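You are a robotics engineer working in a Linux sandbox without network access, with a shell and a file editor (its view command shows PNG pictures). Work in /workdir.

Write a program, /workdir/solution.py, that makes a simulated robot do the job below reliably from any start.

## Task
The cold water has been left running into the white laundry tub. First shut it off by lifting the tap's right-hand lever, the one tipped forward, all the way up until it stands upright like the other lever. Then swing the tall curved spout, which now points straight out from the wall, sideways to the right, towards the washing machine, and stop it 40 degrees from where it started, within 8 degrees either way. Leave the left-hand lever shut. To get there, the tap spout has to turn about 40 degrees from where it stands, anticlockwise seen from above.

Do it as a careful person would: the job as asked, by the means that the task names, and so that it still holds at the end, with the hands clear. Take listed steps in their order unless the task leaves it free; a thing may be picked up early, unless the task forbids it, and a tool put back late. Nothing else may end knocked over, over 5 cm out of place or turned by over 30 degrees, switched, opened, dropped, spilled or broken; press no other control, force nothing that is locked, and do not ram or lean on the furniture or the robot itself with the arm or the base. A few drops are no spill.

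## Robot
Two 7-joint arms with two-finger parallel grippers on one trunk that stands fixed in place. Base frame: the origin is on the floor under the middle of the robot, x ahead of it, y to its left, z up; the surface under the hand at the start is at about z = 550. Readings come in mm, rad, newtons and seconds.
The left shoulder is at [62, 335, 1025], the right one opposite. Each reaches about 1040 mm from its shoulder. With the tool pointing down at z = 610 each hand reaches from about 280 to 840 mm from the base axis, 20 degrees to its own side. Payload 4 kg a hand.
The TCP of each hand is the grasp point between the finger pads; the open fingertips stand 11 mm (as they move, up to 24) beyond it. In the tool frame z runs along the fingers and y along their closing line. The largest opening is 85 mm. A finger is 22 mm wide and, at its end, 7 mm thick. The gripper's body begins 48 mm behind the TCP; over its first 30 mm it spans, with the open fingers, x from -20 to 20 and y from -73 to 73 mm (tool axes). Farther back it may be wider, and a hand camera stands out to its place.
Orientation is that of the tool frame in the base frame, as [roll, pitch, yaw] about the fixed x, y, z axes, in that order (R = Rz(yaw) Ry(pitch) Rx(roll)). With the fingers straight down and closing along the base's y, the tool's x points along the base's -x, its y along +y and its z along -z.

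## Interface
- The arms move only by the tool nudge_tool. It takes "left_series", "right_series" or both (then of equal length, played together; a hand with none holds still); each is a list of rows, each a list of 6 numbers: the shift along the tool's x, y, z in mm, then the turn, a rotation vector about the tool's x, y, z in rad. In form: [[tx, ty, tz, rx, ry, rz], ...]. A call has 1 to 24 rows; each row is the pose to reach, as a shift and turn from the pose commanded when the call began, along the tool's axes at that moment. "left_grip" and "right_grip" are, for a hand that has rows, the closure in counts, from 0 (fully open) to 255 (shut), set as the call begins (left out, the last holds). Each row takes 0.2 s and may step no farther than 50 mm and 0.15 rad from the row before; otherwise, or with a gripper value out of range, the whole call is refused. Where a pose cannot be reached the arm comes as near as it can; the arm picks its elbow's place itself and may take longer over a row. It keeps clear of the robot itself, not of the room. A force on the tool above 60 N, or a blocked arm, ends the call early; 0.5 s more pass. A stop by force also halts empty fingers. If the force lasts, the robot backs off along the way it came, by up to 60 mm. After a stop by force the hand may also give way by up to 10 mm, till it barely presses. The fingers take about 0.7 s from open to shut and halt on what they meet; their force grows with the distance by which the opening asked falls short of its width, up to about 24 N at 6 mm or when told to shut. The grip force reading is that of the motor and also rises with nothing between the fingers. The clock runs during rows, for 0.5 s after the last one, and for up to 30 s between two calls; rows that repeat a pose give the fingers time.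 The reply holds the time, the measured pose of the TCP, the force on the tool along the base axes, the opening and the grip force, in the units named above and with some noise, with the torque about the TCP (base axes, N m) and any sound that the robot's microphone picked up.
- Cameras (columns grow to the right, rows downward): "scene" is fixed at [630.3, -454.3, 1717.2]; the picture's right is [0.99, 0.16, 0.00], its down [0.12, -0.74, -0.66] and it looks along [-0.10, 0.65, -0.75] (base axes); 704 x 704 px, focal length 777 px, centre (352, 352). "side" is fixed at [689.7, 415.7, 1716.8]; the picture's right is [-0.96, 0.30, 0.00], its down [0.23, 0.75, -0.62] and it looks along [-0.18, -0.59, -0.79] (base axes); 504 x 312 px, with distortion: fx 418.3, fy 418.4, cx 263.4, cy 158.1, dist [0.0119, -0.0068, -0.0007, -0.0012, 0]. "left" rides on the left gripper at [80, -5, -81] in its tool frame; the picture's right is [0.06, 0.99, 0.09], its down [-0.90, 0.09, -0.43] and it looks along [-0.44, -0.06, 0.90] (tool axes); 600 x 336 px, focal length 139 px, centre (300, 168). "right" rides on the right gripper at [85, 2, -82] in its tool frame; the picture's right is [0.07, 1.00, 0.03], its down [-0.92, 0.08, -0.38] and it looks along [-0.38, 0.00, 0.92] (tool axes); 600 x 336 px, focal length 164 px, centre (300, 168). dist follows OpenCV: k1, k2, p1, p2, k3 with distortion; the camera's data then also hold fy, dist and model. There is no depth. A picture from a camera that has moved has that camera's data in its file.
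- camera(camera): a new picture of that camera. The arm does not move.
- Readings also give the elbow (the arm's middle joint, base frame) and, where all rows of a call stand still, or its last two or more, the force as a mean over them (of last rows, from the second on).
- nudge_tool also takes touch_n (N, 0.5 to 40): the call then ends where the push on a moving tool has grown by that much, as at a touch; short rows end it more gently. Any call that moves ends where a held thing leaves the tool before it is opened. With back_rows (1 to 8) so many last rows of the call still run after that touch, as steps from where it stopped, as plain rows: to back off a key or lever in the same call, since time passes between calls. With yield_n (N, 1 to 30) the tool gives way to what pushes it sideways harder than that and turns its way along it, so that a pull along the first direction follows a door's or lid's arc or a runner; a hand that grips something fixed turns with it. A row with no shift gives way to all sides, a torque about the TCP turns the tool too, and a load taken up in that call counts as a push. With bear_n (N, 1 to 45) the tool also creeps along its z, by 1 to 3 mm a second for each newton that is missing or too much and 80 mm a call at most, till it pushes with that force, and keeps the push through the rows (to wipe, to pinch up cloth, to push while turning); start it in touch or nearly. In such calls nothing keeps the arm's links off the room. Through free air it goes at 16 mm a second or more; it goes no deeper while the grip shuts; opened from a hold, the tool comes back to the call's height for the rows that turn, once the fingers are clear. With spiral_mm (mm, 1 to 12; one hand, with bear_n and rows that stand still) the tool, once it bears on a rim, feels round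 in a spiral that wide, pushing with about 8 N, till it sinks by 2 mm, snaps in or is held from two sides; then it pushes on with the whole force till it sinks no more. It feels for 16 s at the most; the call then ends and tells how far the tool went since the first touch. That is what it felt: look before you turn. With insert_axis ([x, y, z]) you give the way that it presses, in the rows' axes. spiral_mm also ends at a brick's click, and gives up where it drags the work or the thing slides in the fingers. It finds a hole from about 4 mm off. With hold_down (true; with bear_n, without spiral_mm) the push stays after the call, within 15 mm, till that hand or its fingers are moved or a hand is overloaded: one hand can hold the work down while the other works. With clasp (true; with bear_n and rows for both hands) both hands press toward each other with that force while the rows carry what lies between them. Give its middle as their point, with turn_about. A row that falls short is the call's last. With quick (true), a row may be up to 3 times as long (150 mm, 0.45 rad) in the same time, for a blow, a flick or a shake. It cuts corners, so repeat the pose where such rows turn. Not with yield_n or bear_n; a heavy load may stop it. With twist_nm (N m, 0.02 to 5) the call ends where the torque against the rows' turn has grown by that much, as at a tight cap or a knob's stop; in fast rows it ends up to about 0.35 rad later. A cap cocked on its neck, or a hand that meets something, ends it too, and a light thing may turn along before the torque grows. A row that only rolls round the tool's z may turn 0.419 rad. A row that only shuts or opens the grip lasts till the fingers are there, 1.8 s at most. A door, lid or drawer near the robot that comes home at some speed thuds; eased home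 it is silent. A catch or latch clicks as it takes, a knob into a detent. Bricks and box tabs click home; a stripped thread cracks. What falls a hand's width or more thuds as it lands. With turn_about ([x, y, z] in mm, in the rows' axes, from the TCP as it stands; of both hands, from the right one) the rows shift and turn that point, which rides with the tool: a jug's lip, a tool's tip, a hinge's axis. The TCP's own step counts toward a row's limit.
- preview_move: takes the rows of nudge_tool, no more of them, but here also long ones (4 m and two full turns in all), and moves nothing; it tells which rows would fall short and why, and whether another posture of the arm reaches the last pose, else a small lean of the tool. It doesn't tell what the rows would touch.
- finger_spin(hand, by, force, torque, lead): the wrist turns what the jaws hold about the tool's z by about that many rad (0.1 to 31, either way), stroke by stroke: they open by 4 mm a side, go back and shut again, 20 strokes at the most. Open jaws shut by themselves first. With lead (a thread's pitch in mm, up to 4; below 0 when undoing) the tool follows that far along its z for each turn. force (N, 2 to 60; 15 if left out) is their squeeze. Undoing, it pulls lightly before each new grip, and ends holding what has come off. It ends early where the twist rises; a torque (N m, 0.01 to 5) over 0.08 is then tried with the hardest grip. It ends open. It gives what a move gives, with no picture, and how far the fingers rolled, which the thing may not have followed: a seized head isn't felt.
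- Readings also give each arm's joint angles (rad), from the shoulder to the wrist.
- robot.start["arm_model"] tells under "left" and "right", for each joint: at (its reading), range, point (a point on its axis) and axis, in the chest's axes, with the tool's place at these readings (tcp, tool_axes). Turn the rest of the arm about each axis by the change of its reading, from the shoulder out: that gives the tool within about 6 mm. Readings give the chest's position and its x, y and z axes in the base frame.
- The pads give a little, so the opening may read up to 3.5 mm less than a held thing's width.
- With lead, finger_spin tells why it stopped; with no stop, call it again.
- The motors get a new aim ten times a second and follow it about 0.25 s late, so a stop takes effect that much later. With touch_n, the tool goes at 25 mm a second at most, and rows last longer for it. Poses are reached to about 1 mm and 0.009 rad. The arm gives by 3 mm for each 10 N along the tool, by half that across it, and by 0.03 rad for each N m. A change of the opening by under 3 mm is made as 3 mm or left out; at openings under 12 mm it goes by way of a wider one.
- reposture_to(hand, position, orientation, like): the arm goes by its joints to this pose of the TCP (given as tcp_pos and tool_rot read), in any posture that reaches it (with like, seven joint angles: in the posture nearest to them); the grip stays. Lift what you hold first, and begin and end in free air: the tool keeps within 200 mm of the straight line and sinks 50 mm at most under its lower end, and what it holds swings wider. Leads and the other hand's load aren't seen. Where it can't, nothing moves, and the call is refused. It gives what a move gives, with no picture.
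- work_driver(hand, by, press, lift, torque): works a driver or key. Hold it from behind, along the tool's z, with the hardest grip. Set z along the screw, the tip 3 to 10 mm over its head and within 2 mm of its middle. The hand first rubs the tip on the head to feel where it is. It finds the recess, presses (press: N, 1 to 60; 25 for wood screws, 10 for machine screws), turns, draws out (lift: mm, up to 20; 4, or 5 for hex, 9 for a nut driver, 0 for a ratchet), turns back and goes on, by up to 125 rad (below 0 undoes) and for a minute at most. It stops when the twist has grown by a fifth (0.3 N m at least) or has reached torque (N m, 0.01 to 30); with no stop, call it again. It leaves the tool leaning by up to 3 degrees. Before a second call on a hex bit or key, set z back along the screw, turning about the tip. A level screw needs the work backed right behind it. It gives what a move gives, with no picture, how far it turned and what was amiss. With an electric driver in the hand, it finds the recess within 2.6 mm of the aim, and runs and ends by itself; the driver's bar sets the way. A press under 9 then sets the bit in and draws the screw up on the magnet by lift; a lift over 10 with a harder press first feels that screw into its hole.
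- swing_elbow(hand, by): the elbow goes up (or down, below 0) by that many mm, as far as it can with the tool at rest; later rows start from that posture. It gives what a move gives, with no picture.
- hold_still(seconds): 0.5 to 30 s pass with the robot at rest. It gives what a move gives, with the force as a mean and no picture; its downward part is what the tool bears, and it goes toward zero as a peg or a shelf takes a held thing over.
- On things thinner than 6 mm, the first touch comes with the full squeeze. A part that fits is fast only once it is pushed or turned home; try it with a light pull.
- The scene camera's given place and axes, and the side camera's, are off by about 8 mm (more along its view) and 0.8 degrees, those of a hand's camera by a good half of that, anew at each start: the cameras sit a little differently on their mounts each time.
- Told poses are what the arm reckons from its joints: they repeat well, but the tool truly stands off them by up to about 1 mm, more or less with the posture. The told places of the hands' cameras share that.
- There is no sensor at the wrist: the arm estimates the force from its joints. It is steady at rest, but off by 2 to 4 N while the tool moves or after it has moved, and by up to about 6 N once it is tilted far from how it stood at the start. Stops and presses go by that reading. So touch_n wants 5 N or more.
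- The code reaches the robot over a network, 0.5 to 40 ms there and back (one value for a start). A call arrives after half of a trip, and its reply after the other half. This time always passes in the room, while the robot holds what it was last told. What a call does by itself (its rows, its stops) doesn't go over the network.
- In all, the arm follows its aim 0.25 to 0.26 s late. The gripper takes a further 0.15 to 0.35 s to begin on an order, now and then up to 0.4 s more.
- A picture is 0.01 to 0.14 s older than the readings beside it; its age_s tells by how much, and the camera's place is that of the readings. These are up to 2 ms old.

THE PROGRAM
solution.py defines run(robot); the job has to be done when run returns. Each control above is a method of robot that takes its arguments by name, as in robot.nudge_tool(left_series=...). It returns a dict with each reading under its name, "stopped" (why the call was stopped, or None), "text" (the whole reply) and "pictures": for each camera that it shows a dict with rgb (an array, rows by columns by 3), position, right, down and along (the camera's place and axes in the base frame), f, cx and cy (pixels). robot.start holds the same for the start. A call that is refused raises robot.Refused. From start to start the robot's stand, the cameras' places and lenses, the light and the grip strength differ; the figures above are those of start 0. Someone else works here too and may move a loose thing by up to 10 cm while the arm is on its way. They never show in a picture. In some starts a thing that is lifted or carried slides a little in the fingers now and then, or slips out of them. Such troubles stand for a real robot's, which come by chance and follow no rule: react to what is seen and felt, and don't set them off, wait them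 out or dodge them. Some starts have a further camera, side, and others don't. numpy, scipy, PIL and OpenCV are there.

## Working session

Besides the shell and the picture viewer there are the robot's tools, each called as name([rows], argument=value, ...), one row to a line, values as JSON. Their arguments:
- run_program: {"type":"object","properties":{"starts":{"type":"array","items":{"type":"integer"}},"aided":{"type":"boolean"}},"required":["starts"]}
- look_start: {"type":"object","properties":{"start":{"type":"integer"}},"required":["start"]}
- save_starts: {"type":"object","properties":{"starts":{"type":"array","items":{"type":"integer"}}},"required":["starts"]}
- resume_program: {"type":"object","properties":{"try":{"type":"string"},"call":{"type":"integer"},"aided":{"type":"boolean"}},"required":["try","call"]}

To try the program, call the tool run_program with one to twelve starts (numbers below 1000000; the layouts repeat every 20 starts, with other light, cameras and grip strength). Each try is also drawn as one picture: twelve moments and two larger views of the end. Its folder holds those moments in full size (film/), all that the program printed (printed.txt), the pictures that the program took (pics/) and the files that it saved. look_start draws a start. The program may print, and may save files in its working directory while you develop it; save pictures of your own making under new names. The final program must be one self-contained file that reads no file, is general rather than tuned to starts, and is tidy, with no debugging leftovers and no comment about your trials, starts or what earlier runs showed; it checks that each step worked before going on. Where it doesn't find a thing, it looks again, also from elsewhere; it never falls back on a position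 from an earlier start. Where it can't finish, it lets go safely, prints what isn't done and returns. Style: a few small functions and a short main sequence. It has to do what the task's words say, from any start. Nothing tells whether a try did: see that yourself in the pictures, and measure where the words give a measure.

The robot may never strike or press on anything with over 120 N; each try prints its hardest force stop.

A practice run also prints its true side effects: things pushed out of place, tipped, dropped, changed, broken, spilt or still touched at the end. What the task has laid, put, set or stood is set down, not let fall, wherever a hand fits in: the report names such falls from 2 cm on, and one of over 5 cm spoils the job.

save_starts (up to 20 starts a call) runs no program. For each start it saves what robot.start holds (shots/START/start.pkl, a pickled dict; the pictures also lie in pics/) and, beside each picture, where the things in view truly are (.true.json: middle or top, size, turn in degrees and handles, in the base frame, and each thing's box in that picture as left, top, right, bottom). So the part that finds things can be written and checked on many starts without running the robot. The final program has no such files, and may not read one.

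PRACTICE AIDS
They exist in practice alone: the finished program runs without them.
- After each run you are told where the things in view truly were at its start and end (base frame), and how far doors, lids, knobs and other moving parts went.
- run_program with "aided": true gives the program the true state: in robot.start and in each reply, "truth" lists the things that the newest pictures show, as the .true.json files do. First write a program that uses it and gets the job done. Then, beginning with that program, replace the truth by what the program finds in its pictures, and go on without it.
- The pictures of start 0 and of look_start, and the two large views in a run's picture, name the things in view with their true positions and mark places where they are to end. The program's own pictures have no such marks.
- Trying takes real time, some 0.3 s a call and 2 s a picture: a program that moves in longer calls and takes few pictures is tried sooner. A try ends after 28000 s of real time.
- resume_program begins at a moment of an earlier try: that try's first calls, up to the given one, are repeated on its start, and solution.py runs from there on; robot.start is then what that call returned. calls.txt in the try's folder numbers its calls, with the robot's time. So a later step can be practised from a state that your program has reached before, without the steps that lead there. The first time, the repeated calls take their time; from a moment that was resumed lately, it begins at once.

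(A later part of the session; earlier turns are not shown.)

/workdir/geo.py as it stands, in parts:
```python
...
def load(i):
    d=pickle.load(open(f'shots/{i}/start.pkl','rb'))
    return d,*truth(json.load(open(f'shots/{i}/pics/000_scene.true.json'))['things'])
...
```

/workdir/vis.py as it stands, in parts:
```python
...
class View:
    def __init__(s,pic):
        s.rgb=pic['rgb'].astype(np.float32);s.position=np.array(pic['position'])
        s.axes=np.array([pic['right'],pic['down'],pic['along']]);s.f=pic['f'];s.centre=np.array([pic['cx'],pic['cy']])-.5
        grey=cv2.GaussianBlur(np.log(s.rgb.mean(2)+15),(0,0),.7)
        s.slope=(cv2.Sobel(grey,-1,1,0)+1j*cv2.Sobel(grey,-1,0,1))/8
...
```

View /workdir/pics/z.png

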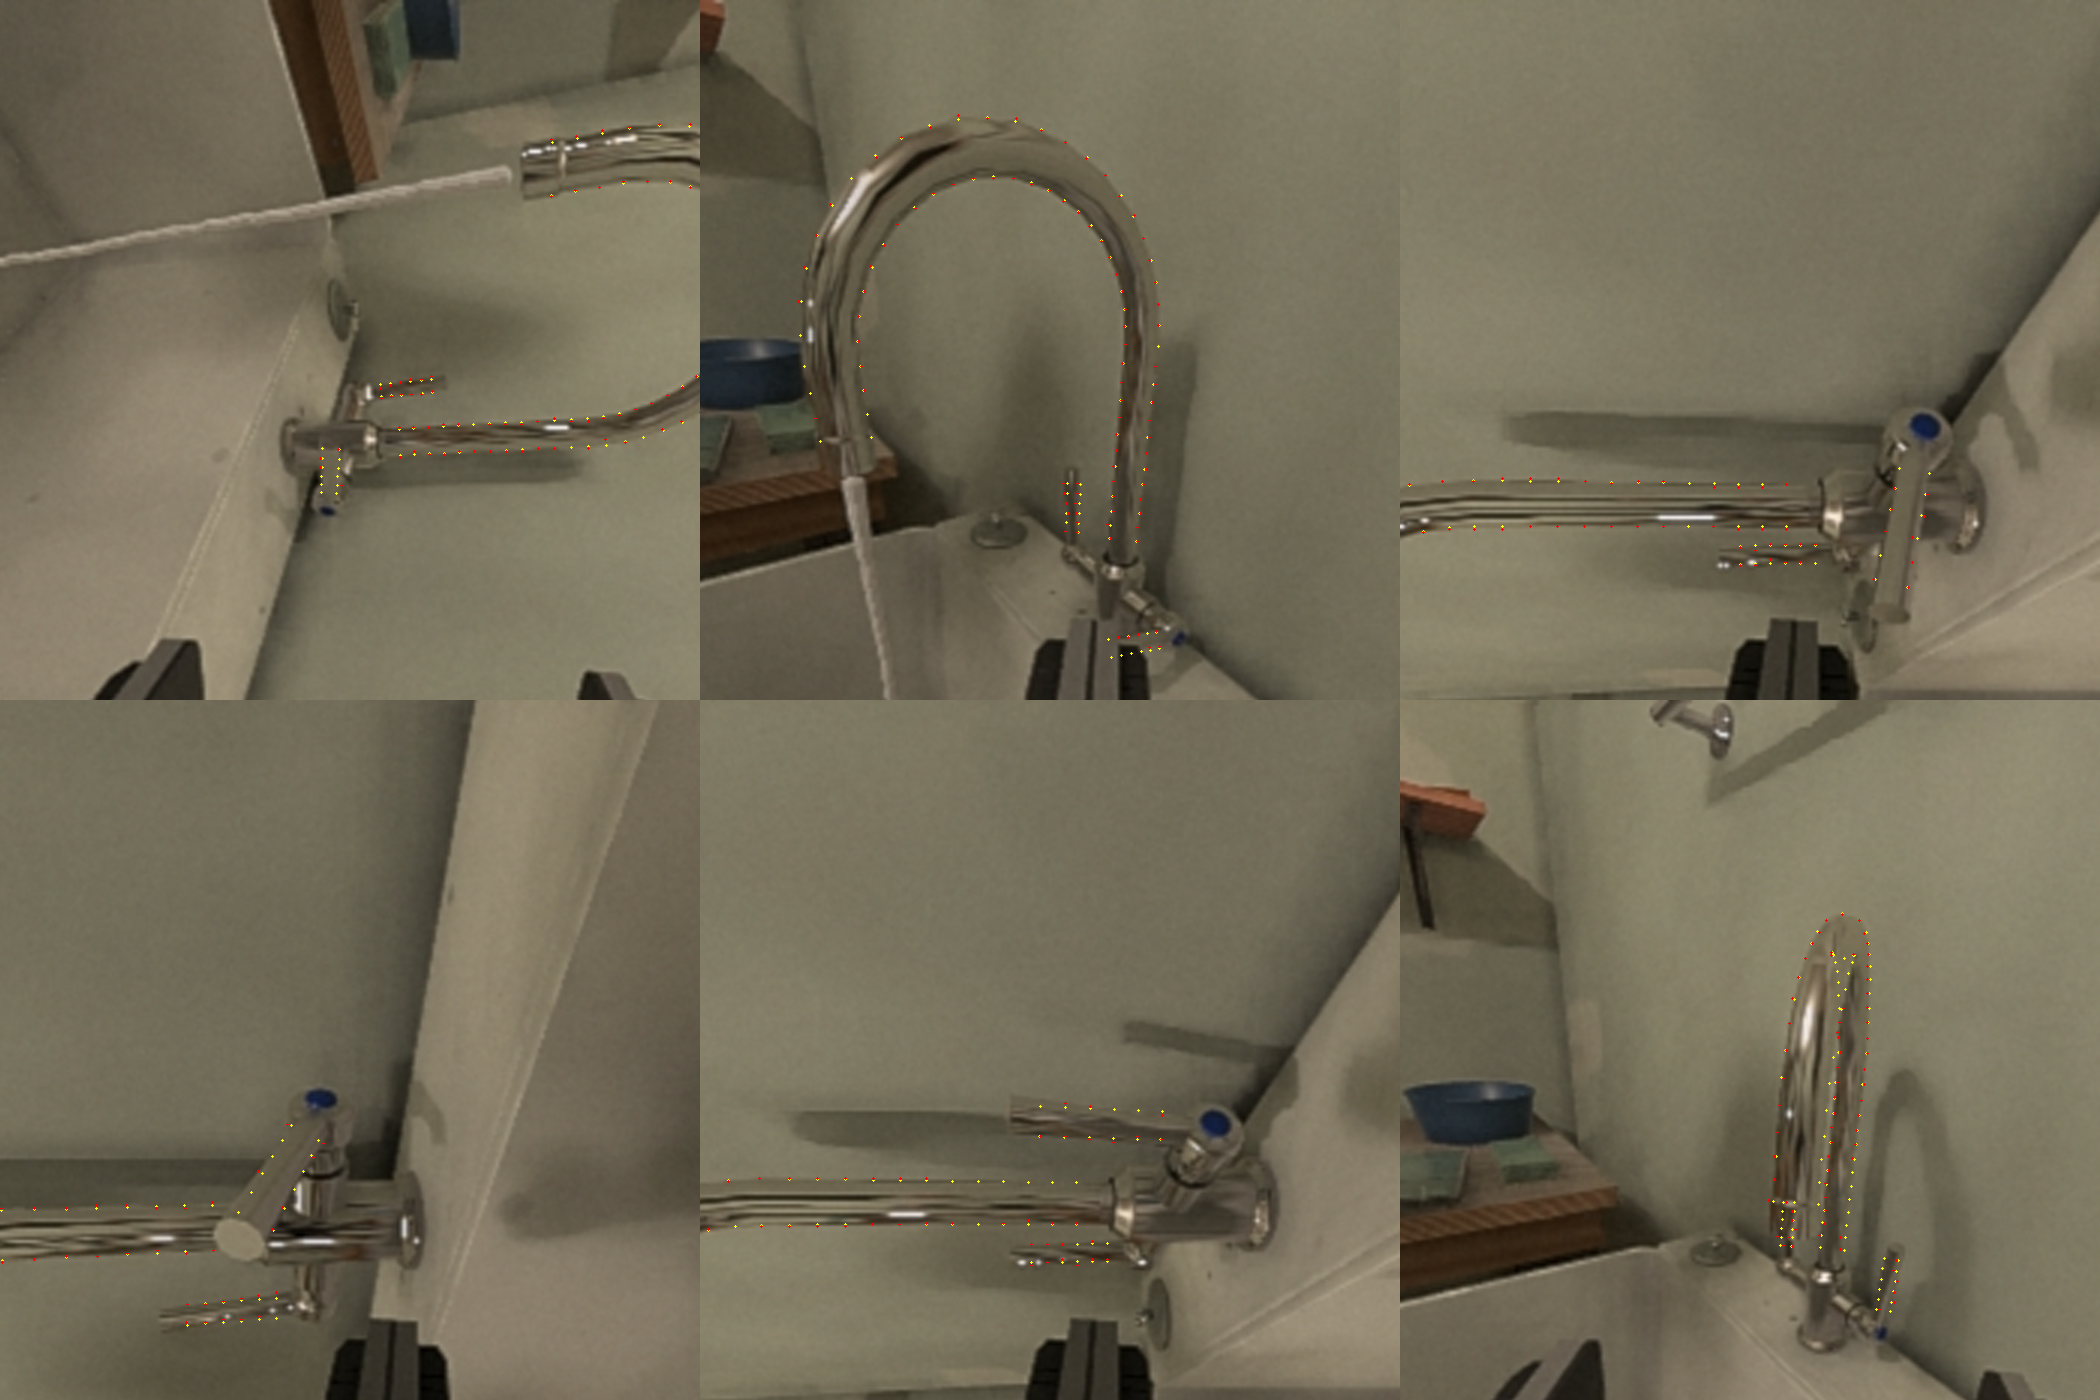

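```bash
cd /workdir; cat > solution.py <<'E'
"""Shut the tap's right-hand lever, then swing its spout 40 degrees to the right.

The tap is found by fitting its outline to pictures; the right hand does all the work.
Tap frame: origin at the spout's foot, x towards the wall, y to the left, z up.
Lengths are in mm and angles in degrees. Pixels are complex numbers, column + 1j * row.
"""
import cv2
import numpy as np
from scipy.ndimage import gaussian_filter, map_coordinates
from scipy.optimize import least_squares
from scipy.spatial.transform import Rotation

SWING, SWING_SLACK = 40.0, 4.0
TRIES = 3
OPEN, SHUT = 0, 255
FINGER_EDGE = np.array([0.0, -7.0, 24.0])  # pushing edge of the shut fingers, tool frame

# The tap's shape.
ARCH_RADIUS, ARCH_START, OUTLET, GRIP_HEIGHT = 95.0, 163.0, 115.0, 143.0
SPOUT_RADIUS, LEVER_RADIUS = 11.0, 5.8
LEVER_HUB, LEVER_LEAN = np.array([0.0, -63.0, -40.0]), 0.14
PUSH_RADIUS = 60.0

# Hand poses to look from, in the tap frame: place, heading, pitch, roll.
# Their different rolls reveal how the camera sits on its mount.
FAR_VIEW = ([-260, -280, 110], 60, 10, 100)
SIDE_VIEW = ([-190, -200, 110], 50, 8, 180)
LEVER_VIEW = ([-115, -120, 30], 40, 10, 270)
CLEAR_VIEW = ([-220, -260, 130], 60, 5, 180)


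class Trouble(Exception):
    """A step did not work."""


# ---------------------------------------------------------------- geometry

def about_z(angle):
    return Rotation.from_euler("z", angle, degrees=True)


def aim(heading, pitch, roll):
    """Tool orientation. Pitch is downward; roll 90, 180, 270 puts the camera left, up, right."""
    return Rotation.from_euler("ZYZ", [heading, 90 + pitch, roll], degrees=True)


class Tap:
    """Where the tap stands in the base frame, and its size relative to the shape above."""

    def __init__(self, x, y, z, yaw, size=1.0):
        self.origin, self.yaw, self.size = np.array([x, y, z]), yaw, size

    def place(self, points):
        return self.origin + self.size * about_z(self.yaw).apply(points)

    def pose(self, point, heading, pitch, roll):
        return self.place(point), aim(self.yaw + heading, pitch, roll)


def spout(swing=0.0):
    """The spout as a tube: points along its middle, and its radius."""
    bend = np.linspace(0, np.pi, 25)
    x = np.r_[np.zeros(12), ARCH_RADIUS * (np.cos(bend) - 1), np.full(3, -2 * ARCH_RADIUS)]
    z = np.r_[np.linspace(10, ARCH_START, 13)[:-1], ARCH_START + ARCH_RADIUS * np.sin(bend),
              np.linspace(ARCH_START, OUTLET + 15, 4)[1:]]
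    return about_z(swing).apply(np.c_[x, 0 * x, z]), SPOUT_RADIUS


def lever_point(tilt, radius):
    """Point on the right-hand lever's middle line when it is tipped forward by tilt."""
    tilt = np.radians(tilt)
    return LEVER_HUB + radius * np.array([-np.sin(tilt), -LEVER_LEAN, np.cos(tilt)])


def lever(tilt=0.0, left=False):
    """One of the levers as a tube."""
    points = np.array([lever_point(tilt, radius) for radius in np.linspace(22, 78, 9)])
    return points * [1, -1 if left else 1, 1], LEVER_RADIUS


# ---------------------------------------------------------------- seeing

def sample(image, pixels):
    return map_coordinates(image, [pixels.imag, pixels.real], order=1)


class View:
    """A picture with its camera. mount is the camera's error: shift and turn in its own axes."""

    def __init__(self, picture, mount=(0,) * 6):
        self.position = np.array(picture["position"])
        self.axes = np.array([picture[name] for name in ("right", "down", "along")])
        self.f = picture["f"]
        self.centre = complex(picture["cx"] - 0.5, picture["cy"] - 0.5)
        self.mount = mount
        self.grey = cv2.GaussianBlur(np.log(np.mean(picture["rgb"], axis=2) + 15), (0, 0), 0.7)
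        self.slope = (cv2.Sobel(self.grey, -1, 1, 0) + 1j * cv2.Sobel(self.grey, -1, 0, 1)) / 8

    def project(self, points):
        turn = Rotation.from_rotvec(np.radians(self.mount[3:])).as_matrix()
        p = ((points - self.position) @ self.axes.T - self.mount[:3]) @ turn
        return self.centre + self.f * (p[..., 0] + 1j * p[..., 1]) / np.maximum(p[..., 2], 1)

    def outline(self, tap, tubes):
        """Pixels along both flanks of the tubes, and the outward direction at each."""
        pixels, outward = [], []
        for points, radius in tubes:
            points = tap.place(points)
            side = np.cross(np.gradient(points, axis=0), points - self.position)
            side *= tap.size * radius / np.linalg.norm(side, axis=1, keepdims=True)
            one, other = self.project(points + side), self.project(points - side)
            across = 1j * np.exp(1j * np.angle(np.gradient(one + other)))
            across *= np.sign((across.conj() * (one - other)).real)
            pixels += [one, other]
            outward += [across, -across]
        return np.concatenate(pixels), np.concatenate(outward)

    def edges(self, pixels, outward, reach):
        """The best edge with a calm outside within reach of each pixel, and its clarity (0 to 1)."""
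        steps = np.arange(-reach, reach + 4.01, 0.25)
        count = len(steps) - 16
        slope = sample(self.slope, pixels[:, None] + outward[:, None] * steps)
        slope = np.abs((slope * outward.conj()[:, None]).real)
        strength = slope / (slope + 0.02)
        outside = np.mean([strength[:, k:k + count] for k in range(9, 17)], axis=0)
        peak = (slope >= np.roll(slope, 1, axis=1)) & (slope >= np.roll(slope, -1, axis=1))
        peak[:, 0] = False
        clarity = (strength[:, :count] - outside) * peak[:, :count]
        clarity *= 1 - 0.4 * (steps[:count] / reach) ** 2
        return pixels + outward * steps[clarity.argmax(axis=1)], clarity.max(axis=1)


def match(views, tap, tube):
    """How clearly the pictures show the tube's outline at this place (0 to 1)."""
    return np.mean([view.edges(*view.outline(tap, [tube]), 1.5)[1] for view in views])


def search(views, centre, span, step):
    """The pose in a box at which the spout best covers lengthwise streaks, as chrome shows them."""
    ranges = [np.arange(c - s, c + s + 1, step) for c, s in zip(centre, span)]
    origins = np.stack(np.meshgrid(*ranges), axis=-1).reshape(-1, 3)
    yaws = np.arange(-15, 16, 5)
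    score = np.zeros((len(yaws), len(origins)))
    for view in views:
        distance = np.linalg.norm(centre + spout()[0].mean(axis=0) - view.position)
        radius = SPOUT_RADIUS * view.f / distance
        streaks = view.slope ** 2 / (np.abs(view.slope) ** 2 + 0.03 ** 2)
        streaks = gaussian_filter(streaks, 0.6 * radius) - gaussian_filter(streaks, 2 * radius)
        for row, yaw in zip(score, yaws):
            pixels = view.project(origins[:, None] + spout(yaw)[0])
            lengthwise = -sample(streaks, pixels) * np.exp(-2j * np.angle(np.gradient(pixels, axis=1)))
            row += np.minimum(lengthwise.real, 0.2).mean(axis=1)
    best_yaw, best_origin = np.unravel_index(score.argmax(), score.shape)
    return Tap(*origins[best_origin], yaws[best_yaw])


def refine(views, tap, reaches):
    """Fit the tap to the edges in one camera's views; with several, its size and the mount too."""
    tubes = [spout(), lever(left=True)]
    expected = np.r_[tap.origin, 0, 1, np.zeros(6)]
    spread = np.array([200, 200, 200, 8, 0.02, 4, 4, 6, 0.4, 0.4, 0.4])
    if len(views) == 1:
        spread[4:] /= 100

    def adopt(values):
        for view in views:
            view.mount = values[5:]
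        return Tap(*values[:5])

    def misfit(values, found):
        trial = adopt(values)
        errors = [0.5 * (values - expected) / spread]
        for view, (edges, clarity) in zip(views, found):
            pixels, outward = view.outline(trial, tubes)
            errors.append(((pixels - edges) * outward.conj()).real[clarity > 0.15])
        return np.concatenate(errors)

    values = np.r_[tap.origin, tap.yaw, tap.size, views[0].mount]
    for reach in reaches:
        found = [view.edges(*view.outline(adopt(values), tubes), reach) for view in views]
        values = least_squares(misfit, values, args=(found,), x_scale=spread,
                               loss="soft_l1", f_scale=reach / 6, max_nfev=10).x
    return adopt(values)


def read_angle(views, tap, tube_at, angles):
    """The angle at which a moving part shows best, or None if it shows nowhere."""
    scores = [match(views, tap, tube_at(angle)) for angle in angles]
    return angles[np.argmax(scores)] if max(scores) > 0.15 else None


def water_runs(view, tap):
    """Whether a bright thread hangs under the outlet."""
    drop = np.linspace(OUTLET - 10, OUTLET - 130, 25)
    thread = np.c_[np.full(25, -2 * ARCH_RADIUS), 0 * drop, drop]
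    one, other = view.outline(tap, [(thread, 9)])[0].reshape(2, -1)
    inside = np.max([sample(view.grey, one + k * (other - one)) for k in (0.35, 0.5, 0.65)], axis=0)
    beside = np.maximum(sample(view.grey, one), sample(view.grey, other))
    return np.median(inside - beside)
E
cat > t2.py <<'E'
import solution as S,geo,numpy as np,time,sys,glob
np.set_printoptions(precision=1,suppress=True)
for i in range(int(sys.argv[1]),int(sys.argv[2])):
    d,p,yaw,tt=geo.load(i);out=[i,round(np.linalg.norm(p-tt['tap spout']['handles'][0])),[k for k,v in d['pictures'].items() if 'dist' in v]]
    for cam in ('scene','side'):
        t=time.time();v=[S.View(d['pictures'][cam])]
        tap=S.search(v,np.array([850,50,950.]),[160,320,80],12)
        tap=S.refine(v,tap,(12,12,8,8,5,3,2))
        out+=[np.r_[tap.origin-p,tap.yaw-np.degrees(yaw)],round(S.match(v,tap,S.spout()),2),round(time.time()-t,1)]
    print(*out)
E
python3 t2.py 0 40
```

```text
0 238 ['side'] [  3.2  15.7 -33.1  -0.1] 0.3 1.4 [ -2.9 -18.8 -31.   -2.9] 0.35 1.1
1 238 ['side'] [  0.1  -9.2 -12.7   0.8] 0.41 1.5 [-14.   -3.4  10.    0.9] 0.47 1.2
2 238 ['side'] [-2.6 10.3  9.7 -0.4] 0.44 1.5 [11.   2.8 -5.5 -0.6] 0.43 1.2
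3 237 ['side'] [-11.2 -18.2 -57.9  10.3] 0.2 1.3 [ -1.1  17.9 -32.   -7.5] 0.3 1.0
4 238 ['side'] [-1.3 10.4  4.  -0.3] 0.39 1.3 [-7.   5.8 13.  -0.2] 0.46 0.9
5 238 ['side'] [ 10.  -10.7  17.5  -0. ] 0.42 1.3 [-4.9  8.2 -4.1  0.6] 0.39 1.0
6 238 ['side'] [-10.   -1.2   2.8   0.9] 0.36 1.4 [-2.5  3.7 -7.5 -1. ] 0.39 1.1
7 238 ['side'] [ 8.5 15.4 -8.9 -0. ] 0.42 1.5 [ 91.7 -71.1 -94.4   4.2] 0.43 1.1
8 237 ['side'] [-0.3 -5.8 -4.1 -0.5] 0.45 1.5 [-6.7  3.6 -5.5  0.7] 0.41 1.0
9 237 ['side'] [-8.2  0.1  9.4  0.6] 0.44 1.3 [-8.6  9.7  1.1 -0.4] 0.39 1.0
10 238 ['side'] [-21.2  -8.8  -3.5   1.6] 0.62 1.3 [-1.7  1.7  5.7  0.3] 0.55 1.1
11 238 ['side'] [ 4.8 -3.2  0.  -0.5] 0.46 1.5 [ 39.4 -42.6 -52.6   8.1] 0.36 1.2
12 238 ['side'] [-4.   0.5 10.4  1.5] 0.46 1.3 [-7.4 -6.8  3.2 -1.7] 0.36 1.1
13 238 ['side'] [20.  13.5 -4.6  2.5] 0.42 1.5 [ 6.3 -2.1  1.7  0.4] 0.43 1.1
14 237 ['side'] [-11.8  16.2  11.6  -0.7] 0.38 1.3 [5.8 2.7 4.6 0.2] 0.5 1.0
15 238 ['side'] [ 3.6 -4.   2.1 -0.3] 0.49 1.4 [-2.5  1.4 -6.4 -0.5] 0.53 1.2
16 238 ['side'] [-7.6  9.1  0.8  0.1] 0.39 1.4 [-7.5  8.  -0.4  1.5] 0.35 1.1
17 238 ['side'] [ 37.2  70.  -45.2 -17. ] 0.26 1.6 [-2.7 -6.3  5.7  0.5] 0.56 1.1
18 237 ['side'] [  1.8 -13.8  -0.9  -0.2] 0.37 1.5 [ 3.2 -6.8  4.1  0.2] 0.41 1.2
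19 237 ['side'] [-14.8 -11.   17.8   0.7] 0.52 1.5 [ 63.1 -44.1 -38.2   8.2] 0.4 1.1
20 238 ['side'] [-1.9 -0.9  0.1 -1. ] 0.37 1.4 [ 2.7 -1.1  2.   0.4] 0.39 1.1
21 238 ['side'] [ 8.9  3.6 15.9  0.5] 0.54 1.7 [ 1.9 -7.4  6.6  0.4] 0.47 1.0
22 238 ['side'] [18.1 -9.  -3.5 -1.6] 0.4 1.3 [-2.7  2.8 -5.4 -1.2] 0.4 1.1
23 237 ['side'] [-28.5  40.7  34.8  -3. ] 0.44 1.4 [-18.7  -4.2  -2.    0.6] 0.43 1.1
24 238 ['side'] [1.1 7.7 1.9 0.6] 0.48 1.3 [-13.8 -11.2   4.9  -0.2] 0.46 0.9
25 238 ['side'] [ 5.9 15.7  3.   0.1] 0.4 1.3 [-9.4 -6.7  6.1  1.5] 0.46 1.0
26 238 ['side'] [13.  -8.   2.9  0.1] 0.48 1.3 [-8.8 -2.3 -5.   0.6] 0.45 1.0
27 238 ['side'] [ 6.7 -0.3 -4.1  0.1] 0.48 1.4 [ 0.4  5.1  6.7 -0.9] 0.4 1.0
28 237 ['side'] [-4.6 -1.3 -0.5 -0.1] 0.44 1.3 [ -7.5 -15.    5.7   2.1] 0.34 1.0
29 237 ['side'] [ 6.9 -1.3 -4.1 -1.4] 0.44 1.4 [ 5.4 -7.9 -4.2  0. ] 0.56 1.2
30 238 ['side'] [ 10.2   1.9 -14.    3.7] 0.38 1.4 [ 2.7 -4.6  3.7  0. ] 0.44 1.0
31 238 ['side'] [ 25.8 -18.8 -32.2   4. ] 0.32 1.5 [-8.1 -2.8 -3.6  1.2] 0.4 1.1
32 238 ['side'] [ 19.5  77.6 -53.9 -15.9] 0.27 1.3 [ 44.4 -42.8 -41.7   7.3] 0.31 1.1
33 238 ['side'] [ 6.7 -0.8 -6.3 -0.1] 0.42 1.3 [1.7 9.6 5.9 0.7] 0.42 1.0
34 237 ['side'] [-6.4  1.8 -1.1  1.4] 0.52 1.3 [-0.2 -8.7 -1.3 -0.8] 0.37 1.1
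35 238 ['side'] [ 2.5 -0.7  0.1  0.2] 0.57 1.3 [-7.3 -5.3  3.4 -0.3] 0.43 1.0
36 238 ['side'] [ 9.8 12.5 -9.9 -0.8] 0.45 1.3 [8.1 1.8 3.4 1.2] 0.46 1.1
37 238 ['side'] [ 57.8 -45.6 -42.9   7.1] 0.36 1.5 [ -3.7 -22.7  10.4  -0.9] 0.47 1.2
38 237 ['side'] [-3.9 11.9  2.4  0. ] 0.46 1.4 [-12.7 -10.6   9.2   0.4] 0.45 1.1
39 237 ['side'] [-12.4  -4.   -6.5   0.4] 0.52 1.4 [-3.1 -8.6 -6.2 -0.1] 0.5 1.2
```

```bash
cd /workdir; cat > t3.py <<'E'
import solution as S,numpy as np,time,sys,glob,pickle,cv2
np.set_printoptions(precision=1,suppress=True,linewidth=200)
rng=np.random.default_rng(0)
blur,noise,gain=map(float,sys.argv[1:4])
def deg(pic):
    a=pic['rgb'].astype(float)*gain
    if blur: a=cv2.GaussianBlur(a,(0,0),blur)
    return dict(pic,rgb=np.clip(a+rng.normal(0,noise,a.shape[:2])[...,None],0,255))
for f in sorted(glob.glob('runs/005_*/views.pkl')):
    vs,p,y=pickle.load(open(f,'rb'));P={n:deg(pic) for n,pic,_ in vs};t=time.time()
    v=[S.View(P[n]) for n in 'bc'];E=lambda t:np.r_[t.origin-p,t.yaw-y,100*(t.size-1)]
    t0=S.search(v,p+rng.uniform(-40,40,3),[70]*3,6)
    t1=S.refine(v,t0,(8,5,3,2));m1=S.match(v,t1,S.spout())
    v.append(S.View(P['d'],v[0].mount));t2=S.refine(v,t1,(6,4,3,2));m=v[0].mount
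    T=S.Tap(*p,y)
    print(f[9:16],E(t0),E(t1),round(m1,2),E(t2),'lever',t2.place(S.lever_point(45,60))-T.place(S.lever_point(45,60)),[round(float(S.match([a],t2,S.spout())),2) for a in v],round(time.time()-t,1))
    V=lambda s:[S.View(P[n],m) for n in s]
    def ra(s,fn,A):
        vv=V(s);sc=np.array([S.match(vv,t2,fn(a)) for a in A]);j=sc.argmax()
        return f'{s}:{A[j]} {sc[j]:.2f}/{sc[abs(A-A[j])>9].max():.2f}'
    A=np.arange(-10,91,2);B=np.arange(-20,71,1)
    print('     ',*[ra(s,S.lever,A) for s in ('d','cd','f','g','fg')],*[ra(s,S.spout,B) for s in ('g','h','i','j','ij')],'water',*[round(S.water_runs(a,t2),2) for a in V('cg')])
E
python3 t3.py 0 0 1; python3 t3.py 0.8 3 0.7
```

```text
start0/ [ 6.3 10.1 -2.7  1.8  0. ] [-6.3 -7.5 -0.3  1.1 -0.2] 0.55 [-6.1 -7.6 -0.9  0.5  0.9] lever [-5.8 -8.7 -0.8] [0.54, 0.54, 0.29] 1.5
      d:66 0.23/0.21 cd:64 0.25/0.18 f:2 0.28/0.20 g:14 0.35/0.25 fg:14 0.26/0.24 g:0 0.53/0.35 h:-2 0.38/0.19 i:41 0.24/0.13 j:39 0.33/0.22 ij:41 0.24/0.15 water 0.25 -0.0
start11 [ 9.9 17.   2.2 -4.5  0. ] [ 1.2  0.  -4.   1.3  2.2] 0.57 [-0.7 -1.3 -1.   0.4  0.4] lever [-0.3 -1.8 -1. ] [0.56, 0.58, 0.44] 1.6
      d:68 0.31/0.26 cd:68 0.24/0.22 f:2 0.43/0.21 g:8 0.35/0.20 fg:2 0.31/0.22 g:1 0.57/0.39 h:0 0.48/0.22 i:40 0.55/0.33 j:39 0.27/0.17 ij:40 0.41/0.23 water 0.33 -0.01
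start16 [-2.1 22.7 -9.5  9.3  0. ] [ 2.5  3.8 -2.9  1.4  0.7] 0.46 [-0.7 -0.9 -0.3  0.6  0.3] lever [ 0.  -1.6 -0.3] [0.47, 0.45, 0.38] 1.6
      d:2 0.31/0.30 cd:68 0.24/0.21 f:2 0.35/0.19 g:12 0.26/0.24 fg:2 0.23/0.19 g:0 0.46/0.31 h:-1 0.38/0.18 i:39 0.46/0.28 j:39 0.33/0.20 ij:39 0.39/0.23 water 0.35 -0.01
start19 [ 3.5 13.2 -8.   6.4  0. ] [ 9.7 11.2 -7.5  1.5  3.7] 0.48 [ 2.2  1.4 -0.5  0.1 -0.3] lever [ 2.5  1.5 -0.5] [0.48, 0.49, 0.37] 1.6
      d:4 0.31/0.23 cd:70 0.20/0.19 f:2 0.38/0.19 g:8 0.33/0.21 fg:2 0.32/0.18 g:2 0.47/0.39 h:0 0.39/0.19 i:38 0.44/0.29 j:39 0.26/0.16 ij:39 0.34/0.23 water 0.34 0.0
start3/ [ 3.5 19.2  9.   4.6  0. ] [ 2.9  3.6 -2.7  1.2  0.7] 0.48 [ 0.9  0.6 -0.7  0.4  0. ] lever [ 1.4  0.3 -0.7] [0.5, 0.46, 0.38] 1.6
      d:70 0.34/0.25 cd:70 0.32/0.20 f:0 0.31/0.20 g:8 0.29/0.26 fg:2 0.24/0.19 g:1 0.47/0.37 h:0 0.45/0.16 i:39 0.52/0.30 j:39 0.38/0.20 ij:39 0.45/0.24 water 0.32 -0.01
start4/ [  2.6  10.5 -16.2   0.1   0. ] [ 5.6  6.1 -6.6  2.1  1. ] 0.44 [ 2.4  3.8 -3.2  1.   0.5] lever [ 3.4  2.6 -3.2] [0.44, 0.45, 0.34] 1.6
      d:4 0.27/0.25 cd:70 0.19/0.18 f:2 0.40/0.20 g:10 0.33/0.26 fg:2 0.28/0.23 g:1 0.45/0.33 h:0 0.27/0.15 i:39 0.40/0.27 j:39 0.25/0.15 ij:39 0.33/0.20 water 0.43 -0.0
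start5/ [21.8 35.   7.1 -8.1  0. ] [ 53.3  60.2 -32.9   2.3  21. ] 0.45 [ 50.8  53.3 -29.6   1.1  20.2] lever [ 42.1  38.9 -29.1] [0.47, 0.47, 0.18] 1.6
      d:4 0.29/0.21 cd:40 0.20/0.20 f:0 0.31/0.19 g:8 0.40/0.27 fg:8 0.29/0.21 g:-2 0.49/0.38 h:10 0.14/0.10 i:35 0.15/0.10 j:40 0.27/0.19 ij:40 0.17/0.13 water 0.26 -0.01
start9/ [  5.6  11.6 -11.6   4.1   0. ] [ 25.1  39.6 -20.7   2.2  12. ] 0.47 [ 15.3  23.  -14.7   0.1   9.3] lever [ 11.6  16.2 -14.5] [0.5, 0.48, 0.24] 1.7
      d:70 0.27/0.24 cd:70 0.21/0.18 f:0 0.39/0.18 g:8 0.30/0.24 fg:0 0.27/0.19 g:1 0.46/0.34 h:5 0.18/0.14 i:38 0.38/0.30 j:48 0.31/0.27 ij:38 0.33/0.27 water 0.35 -0.01
start0/ [ 6.3 22.1 -2.7  6.8  0. ] [-23.1 -36.1  21.8   4.2 -11.6] 0.33 [-18.  -32.4  21.3   3.1 -13.3] lever [ -8.7 -25.   21. ] [0.33, 0.35, 0.14] 1.6
      d:10 0.22/0.18 cd:20 0.17/0.16 f:4 0.21/0.17 g:18 0.27/0.21 fg:18 0.22/0.18 g:-3 0.42/0.27 h:-14 0.14/0.10 i:58 0.14/0.12 j:36 0.26/0.21 ij:36 0.17/0.15 water -0.09 -0.0
start11 [-2.1 17.  -3.8  5.5  0. ] [-1.1 -3.5 -2.   1.6  1. ] 0.45 [-1.7 -3.5 -1.3  0.2  0.4] lever [-1.5 -3.9 -1.3] [0.43, 0.47, 0.33] 1.5
      d:68 0.29/0.18 cd:68 0.23/0.18 f:2 0.33/0.22 g:10 0.23/0.19 fg:2 0.24/0.19 g:-1 0.44/0.31 h:-1 0.31/0.19 i:40 0.39/0.24 j:39 0.25/0.17 ij:40 0.29/0.19 water 0.3 -0.02
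start16 [ 3.9 28.7 -9.5  9.3  0. ] [ 8.2 13.   1.9  3.9 -0.3] 0.28 [-2.2 -4.6  7.7  3.3 -1.8] lever [ 2.8 -5.2  7.6] [0.27, 0.28, 0.29] 1.6
      d:6 0.31/0.21 cd:6 0.21/0.18 f:4 0.30/0.20 g:50 0.28/0.19 fg:4 0.22/0.18 g:0 0.28/0.26 h:-5 0.28/0.16 i:37 0.17/0.13 j:35 0.29/0.22 ij:40 0.19/0.15 water -0.26 -0.0
start19 [ 3.5 19.2 -8.   6.4  0. ] [ 2.4 -1.3 -0.8  1.7 -0.3] 0.38 [ 1.5 -1.9  0.8  0.9 -0.9] lever [ 3.1 -1.8  0.7] [0.37, 0.39, 0.26] 1.6
      d:8 0.24/0.23 cd:42 0.21/0.18 f:2 0.34/0.15 g:10 0.33/0.24 fg:4 0.27/0.21 g:0 0.40/0.32 h:-2 0.30/0.17 i:38 0.34/0.25 j:38 0.21/0.15 ij:38 0.28/0.20 water 0.3 -0.0
start3/ [-2.5  7.2  3.   9.6  0. ] [-9.6  1.6  8.8  1.1 -2.3] 0.28 [-18.8 -14.3  15.4  -0.9  -4.4] lever [-18.4 -10.5  15.3] [0.24, 0.35, 0.07] 1.5
      d:64 0.25/0.19 cd:40 0.20/0.19 f:64 0.21/0.17 g:2 0.20/0.18 fg:12 0.17/0.15 g:-1 0.34/0.24 h:-6 0.18/0.12 i:42 0.13/0.11 j:39 0.31/0.21 ij:39 0.18/0.16 water 0.26 0.01
start4/ [  2.6  10.5 -16.2   0.1   0. ] [ 3.2  2.6 -4.6  2.3  0. ] 0.36 [ 4.8  4.1 -6.1  1.2  0.7] lever [ 5.9  2.6 -6.1] [0.37, 0.34, 0.2] 1.6
      d:64 0.25/0.23 cd:36 0.20/0.18 f:4 0.31/0.19 g:38 0.27/0.20 fg:4 0.22/0.17 g:1 0.36/0.27 h:-2 0.20/0.15 i:33 0.12/0.09 j:38 0.22/0.16 ij:38 0.15/0.12 water 0.36 -0.0
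start5/ [15.8 35.   1.1 -3.1  0. ] [ 46.6  55.7 -32.8   2.4  19.3] 0.33 [ 51.1  55.2 -32.2   1.6  21.4] lever [ 42.6  39.5 -31.7] [0.37, 0.33, 0.18] 1.6
      d:4 0.22/0.21 cd:4 0.18/0.15 f:8 0.24/0.18 g:10 0.33/0.22 fg:8 0.27/0.18 g:-3 0.37/0.26 h:10 0.12/0.12 i:34 0.14/0.10 j:39 0.24/0.19 ij:39 0.16/0.14 water 0.22 -0.01
start9/ [  5.6  11.6 -11.6   4.1   0. ] [ 71.2 116.6 -60.9   3.7  34.4] 0.36 [ 76.  120.1 -64.1   5.2  36.9] lever [ 69.9  88.8 -63.2] [0.41, 0.31, 0.21] 1.7
      d:70 0.22/0.22 cd:16 0.21/0.19 f:38 0.25/0.20 g:14 0.31/0.24 fg:14 0.21/0.17 g:1 0.31/0.26 h:13 0.13/0.13 i:28 0.16/0.16 j:37 0.25/0.20 ij:37 0.19/0.17 water -0.26 -0.0
```

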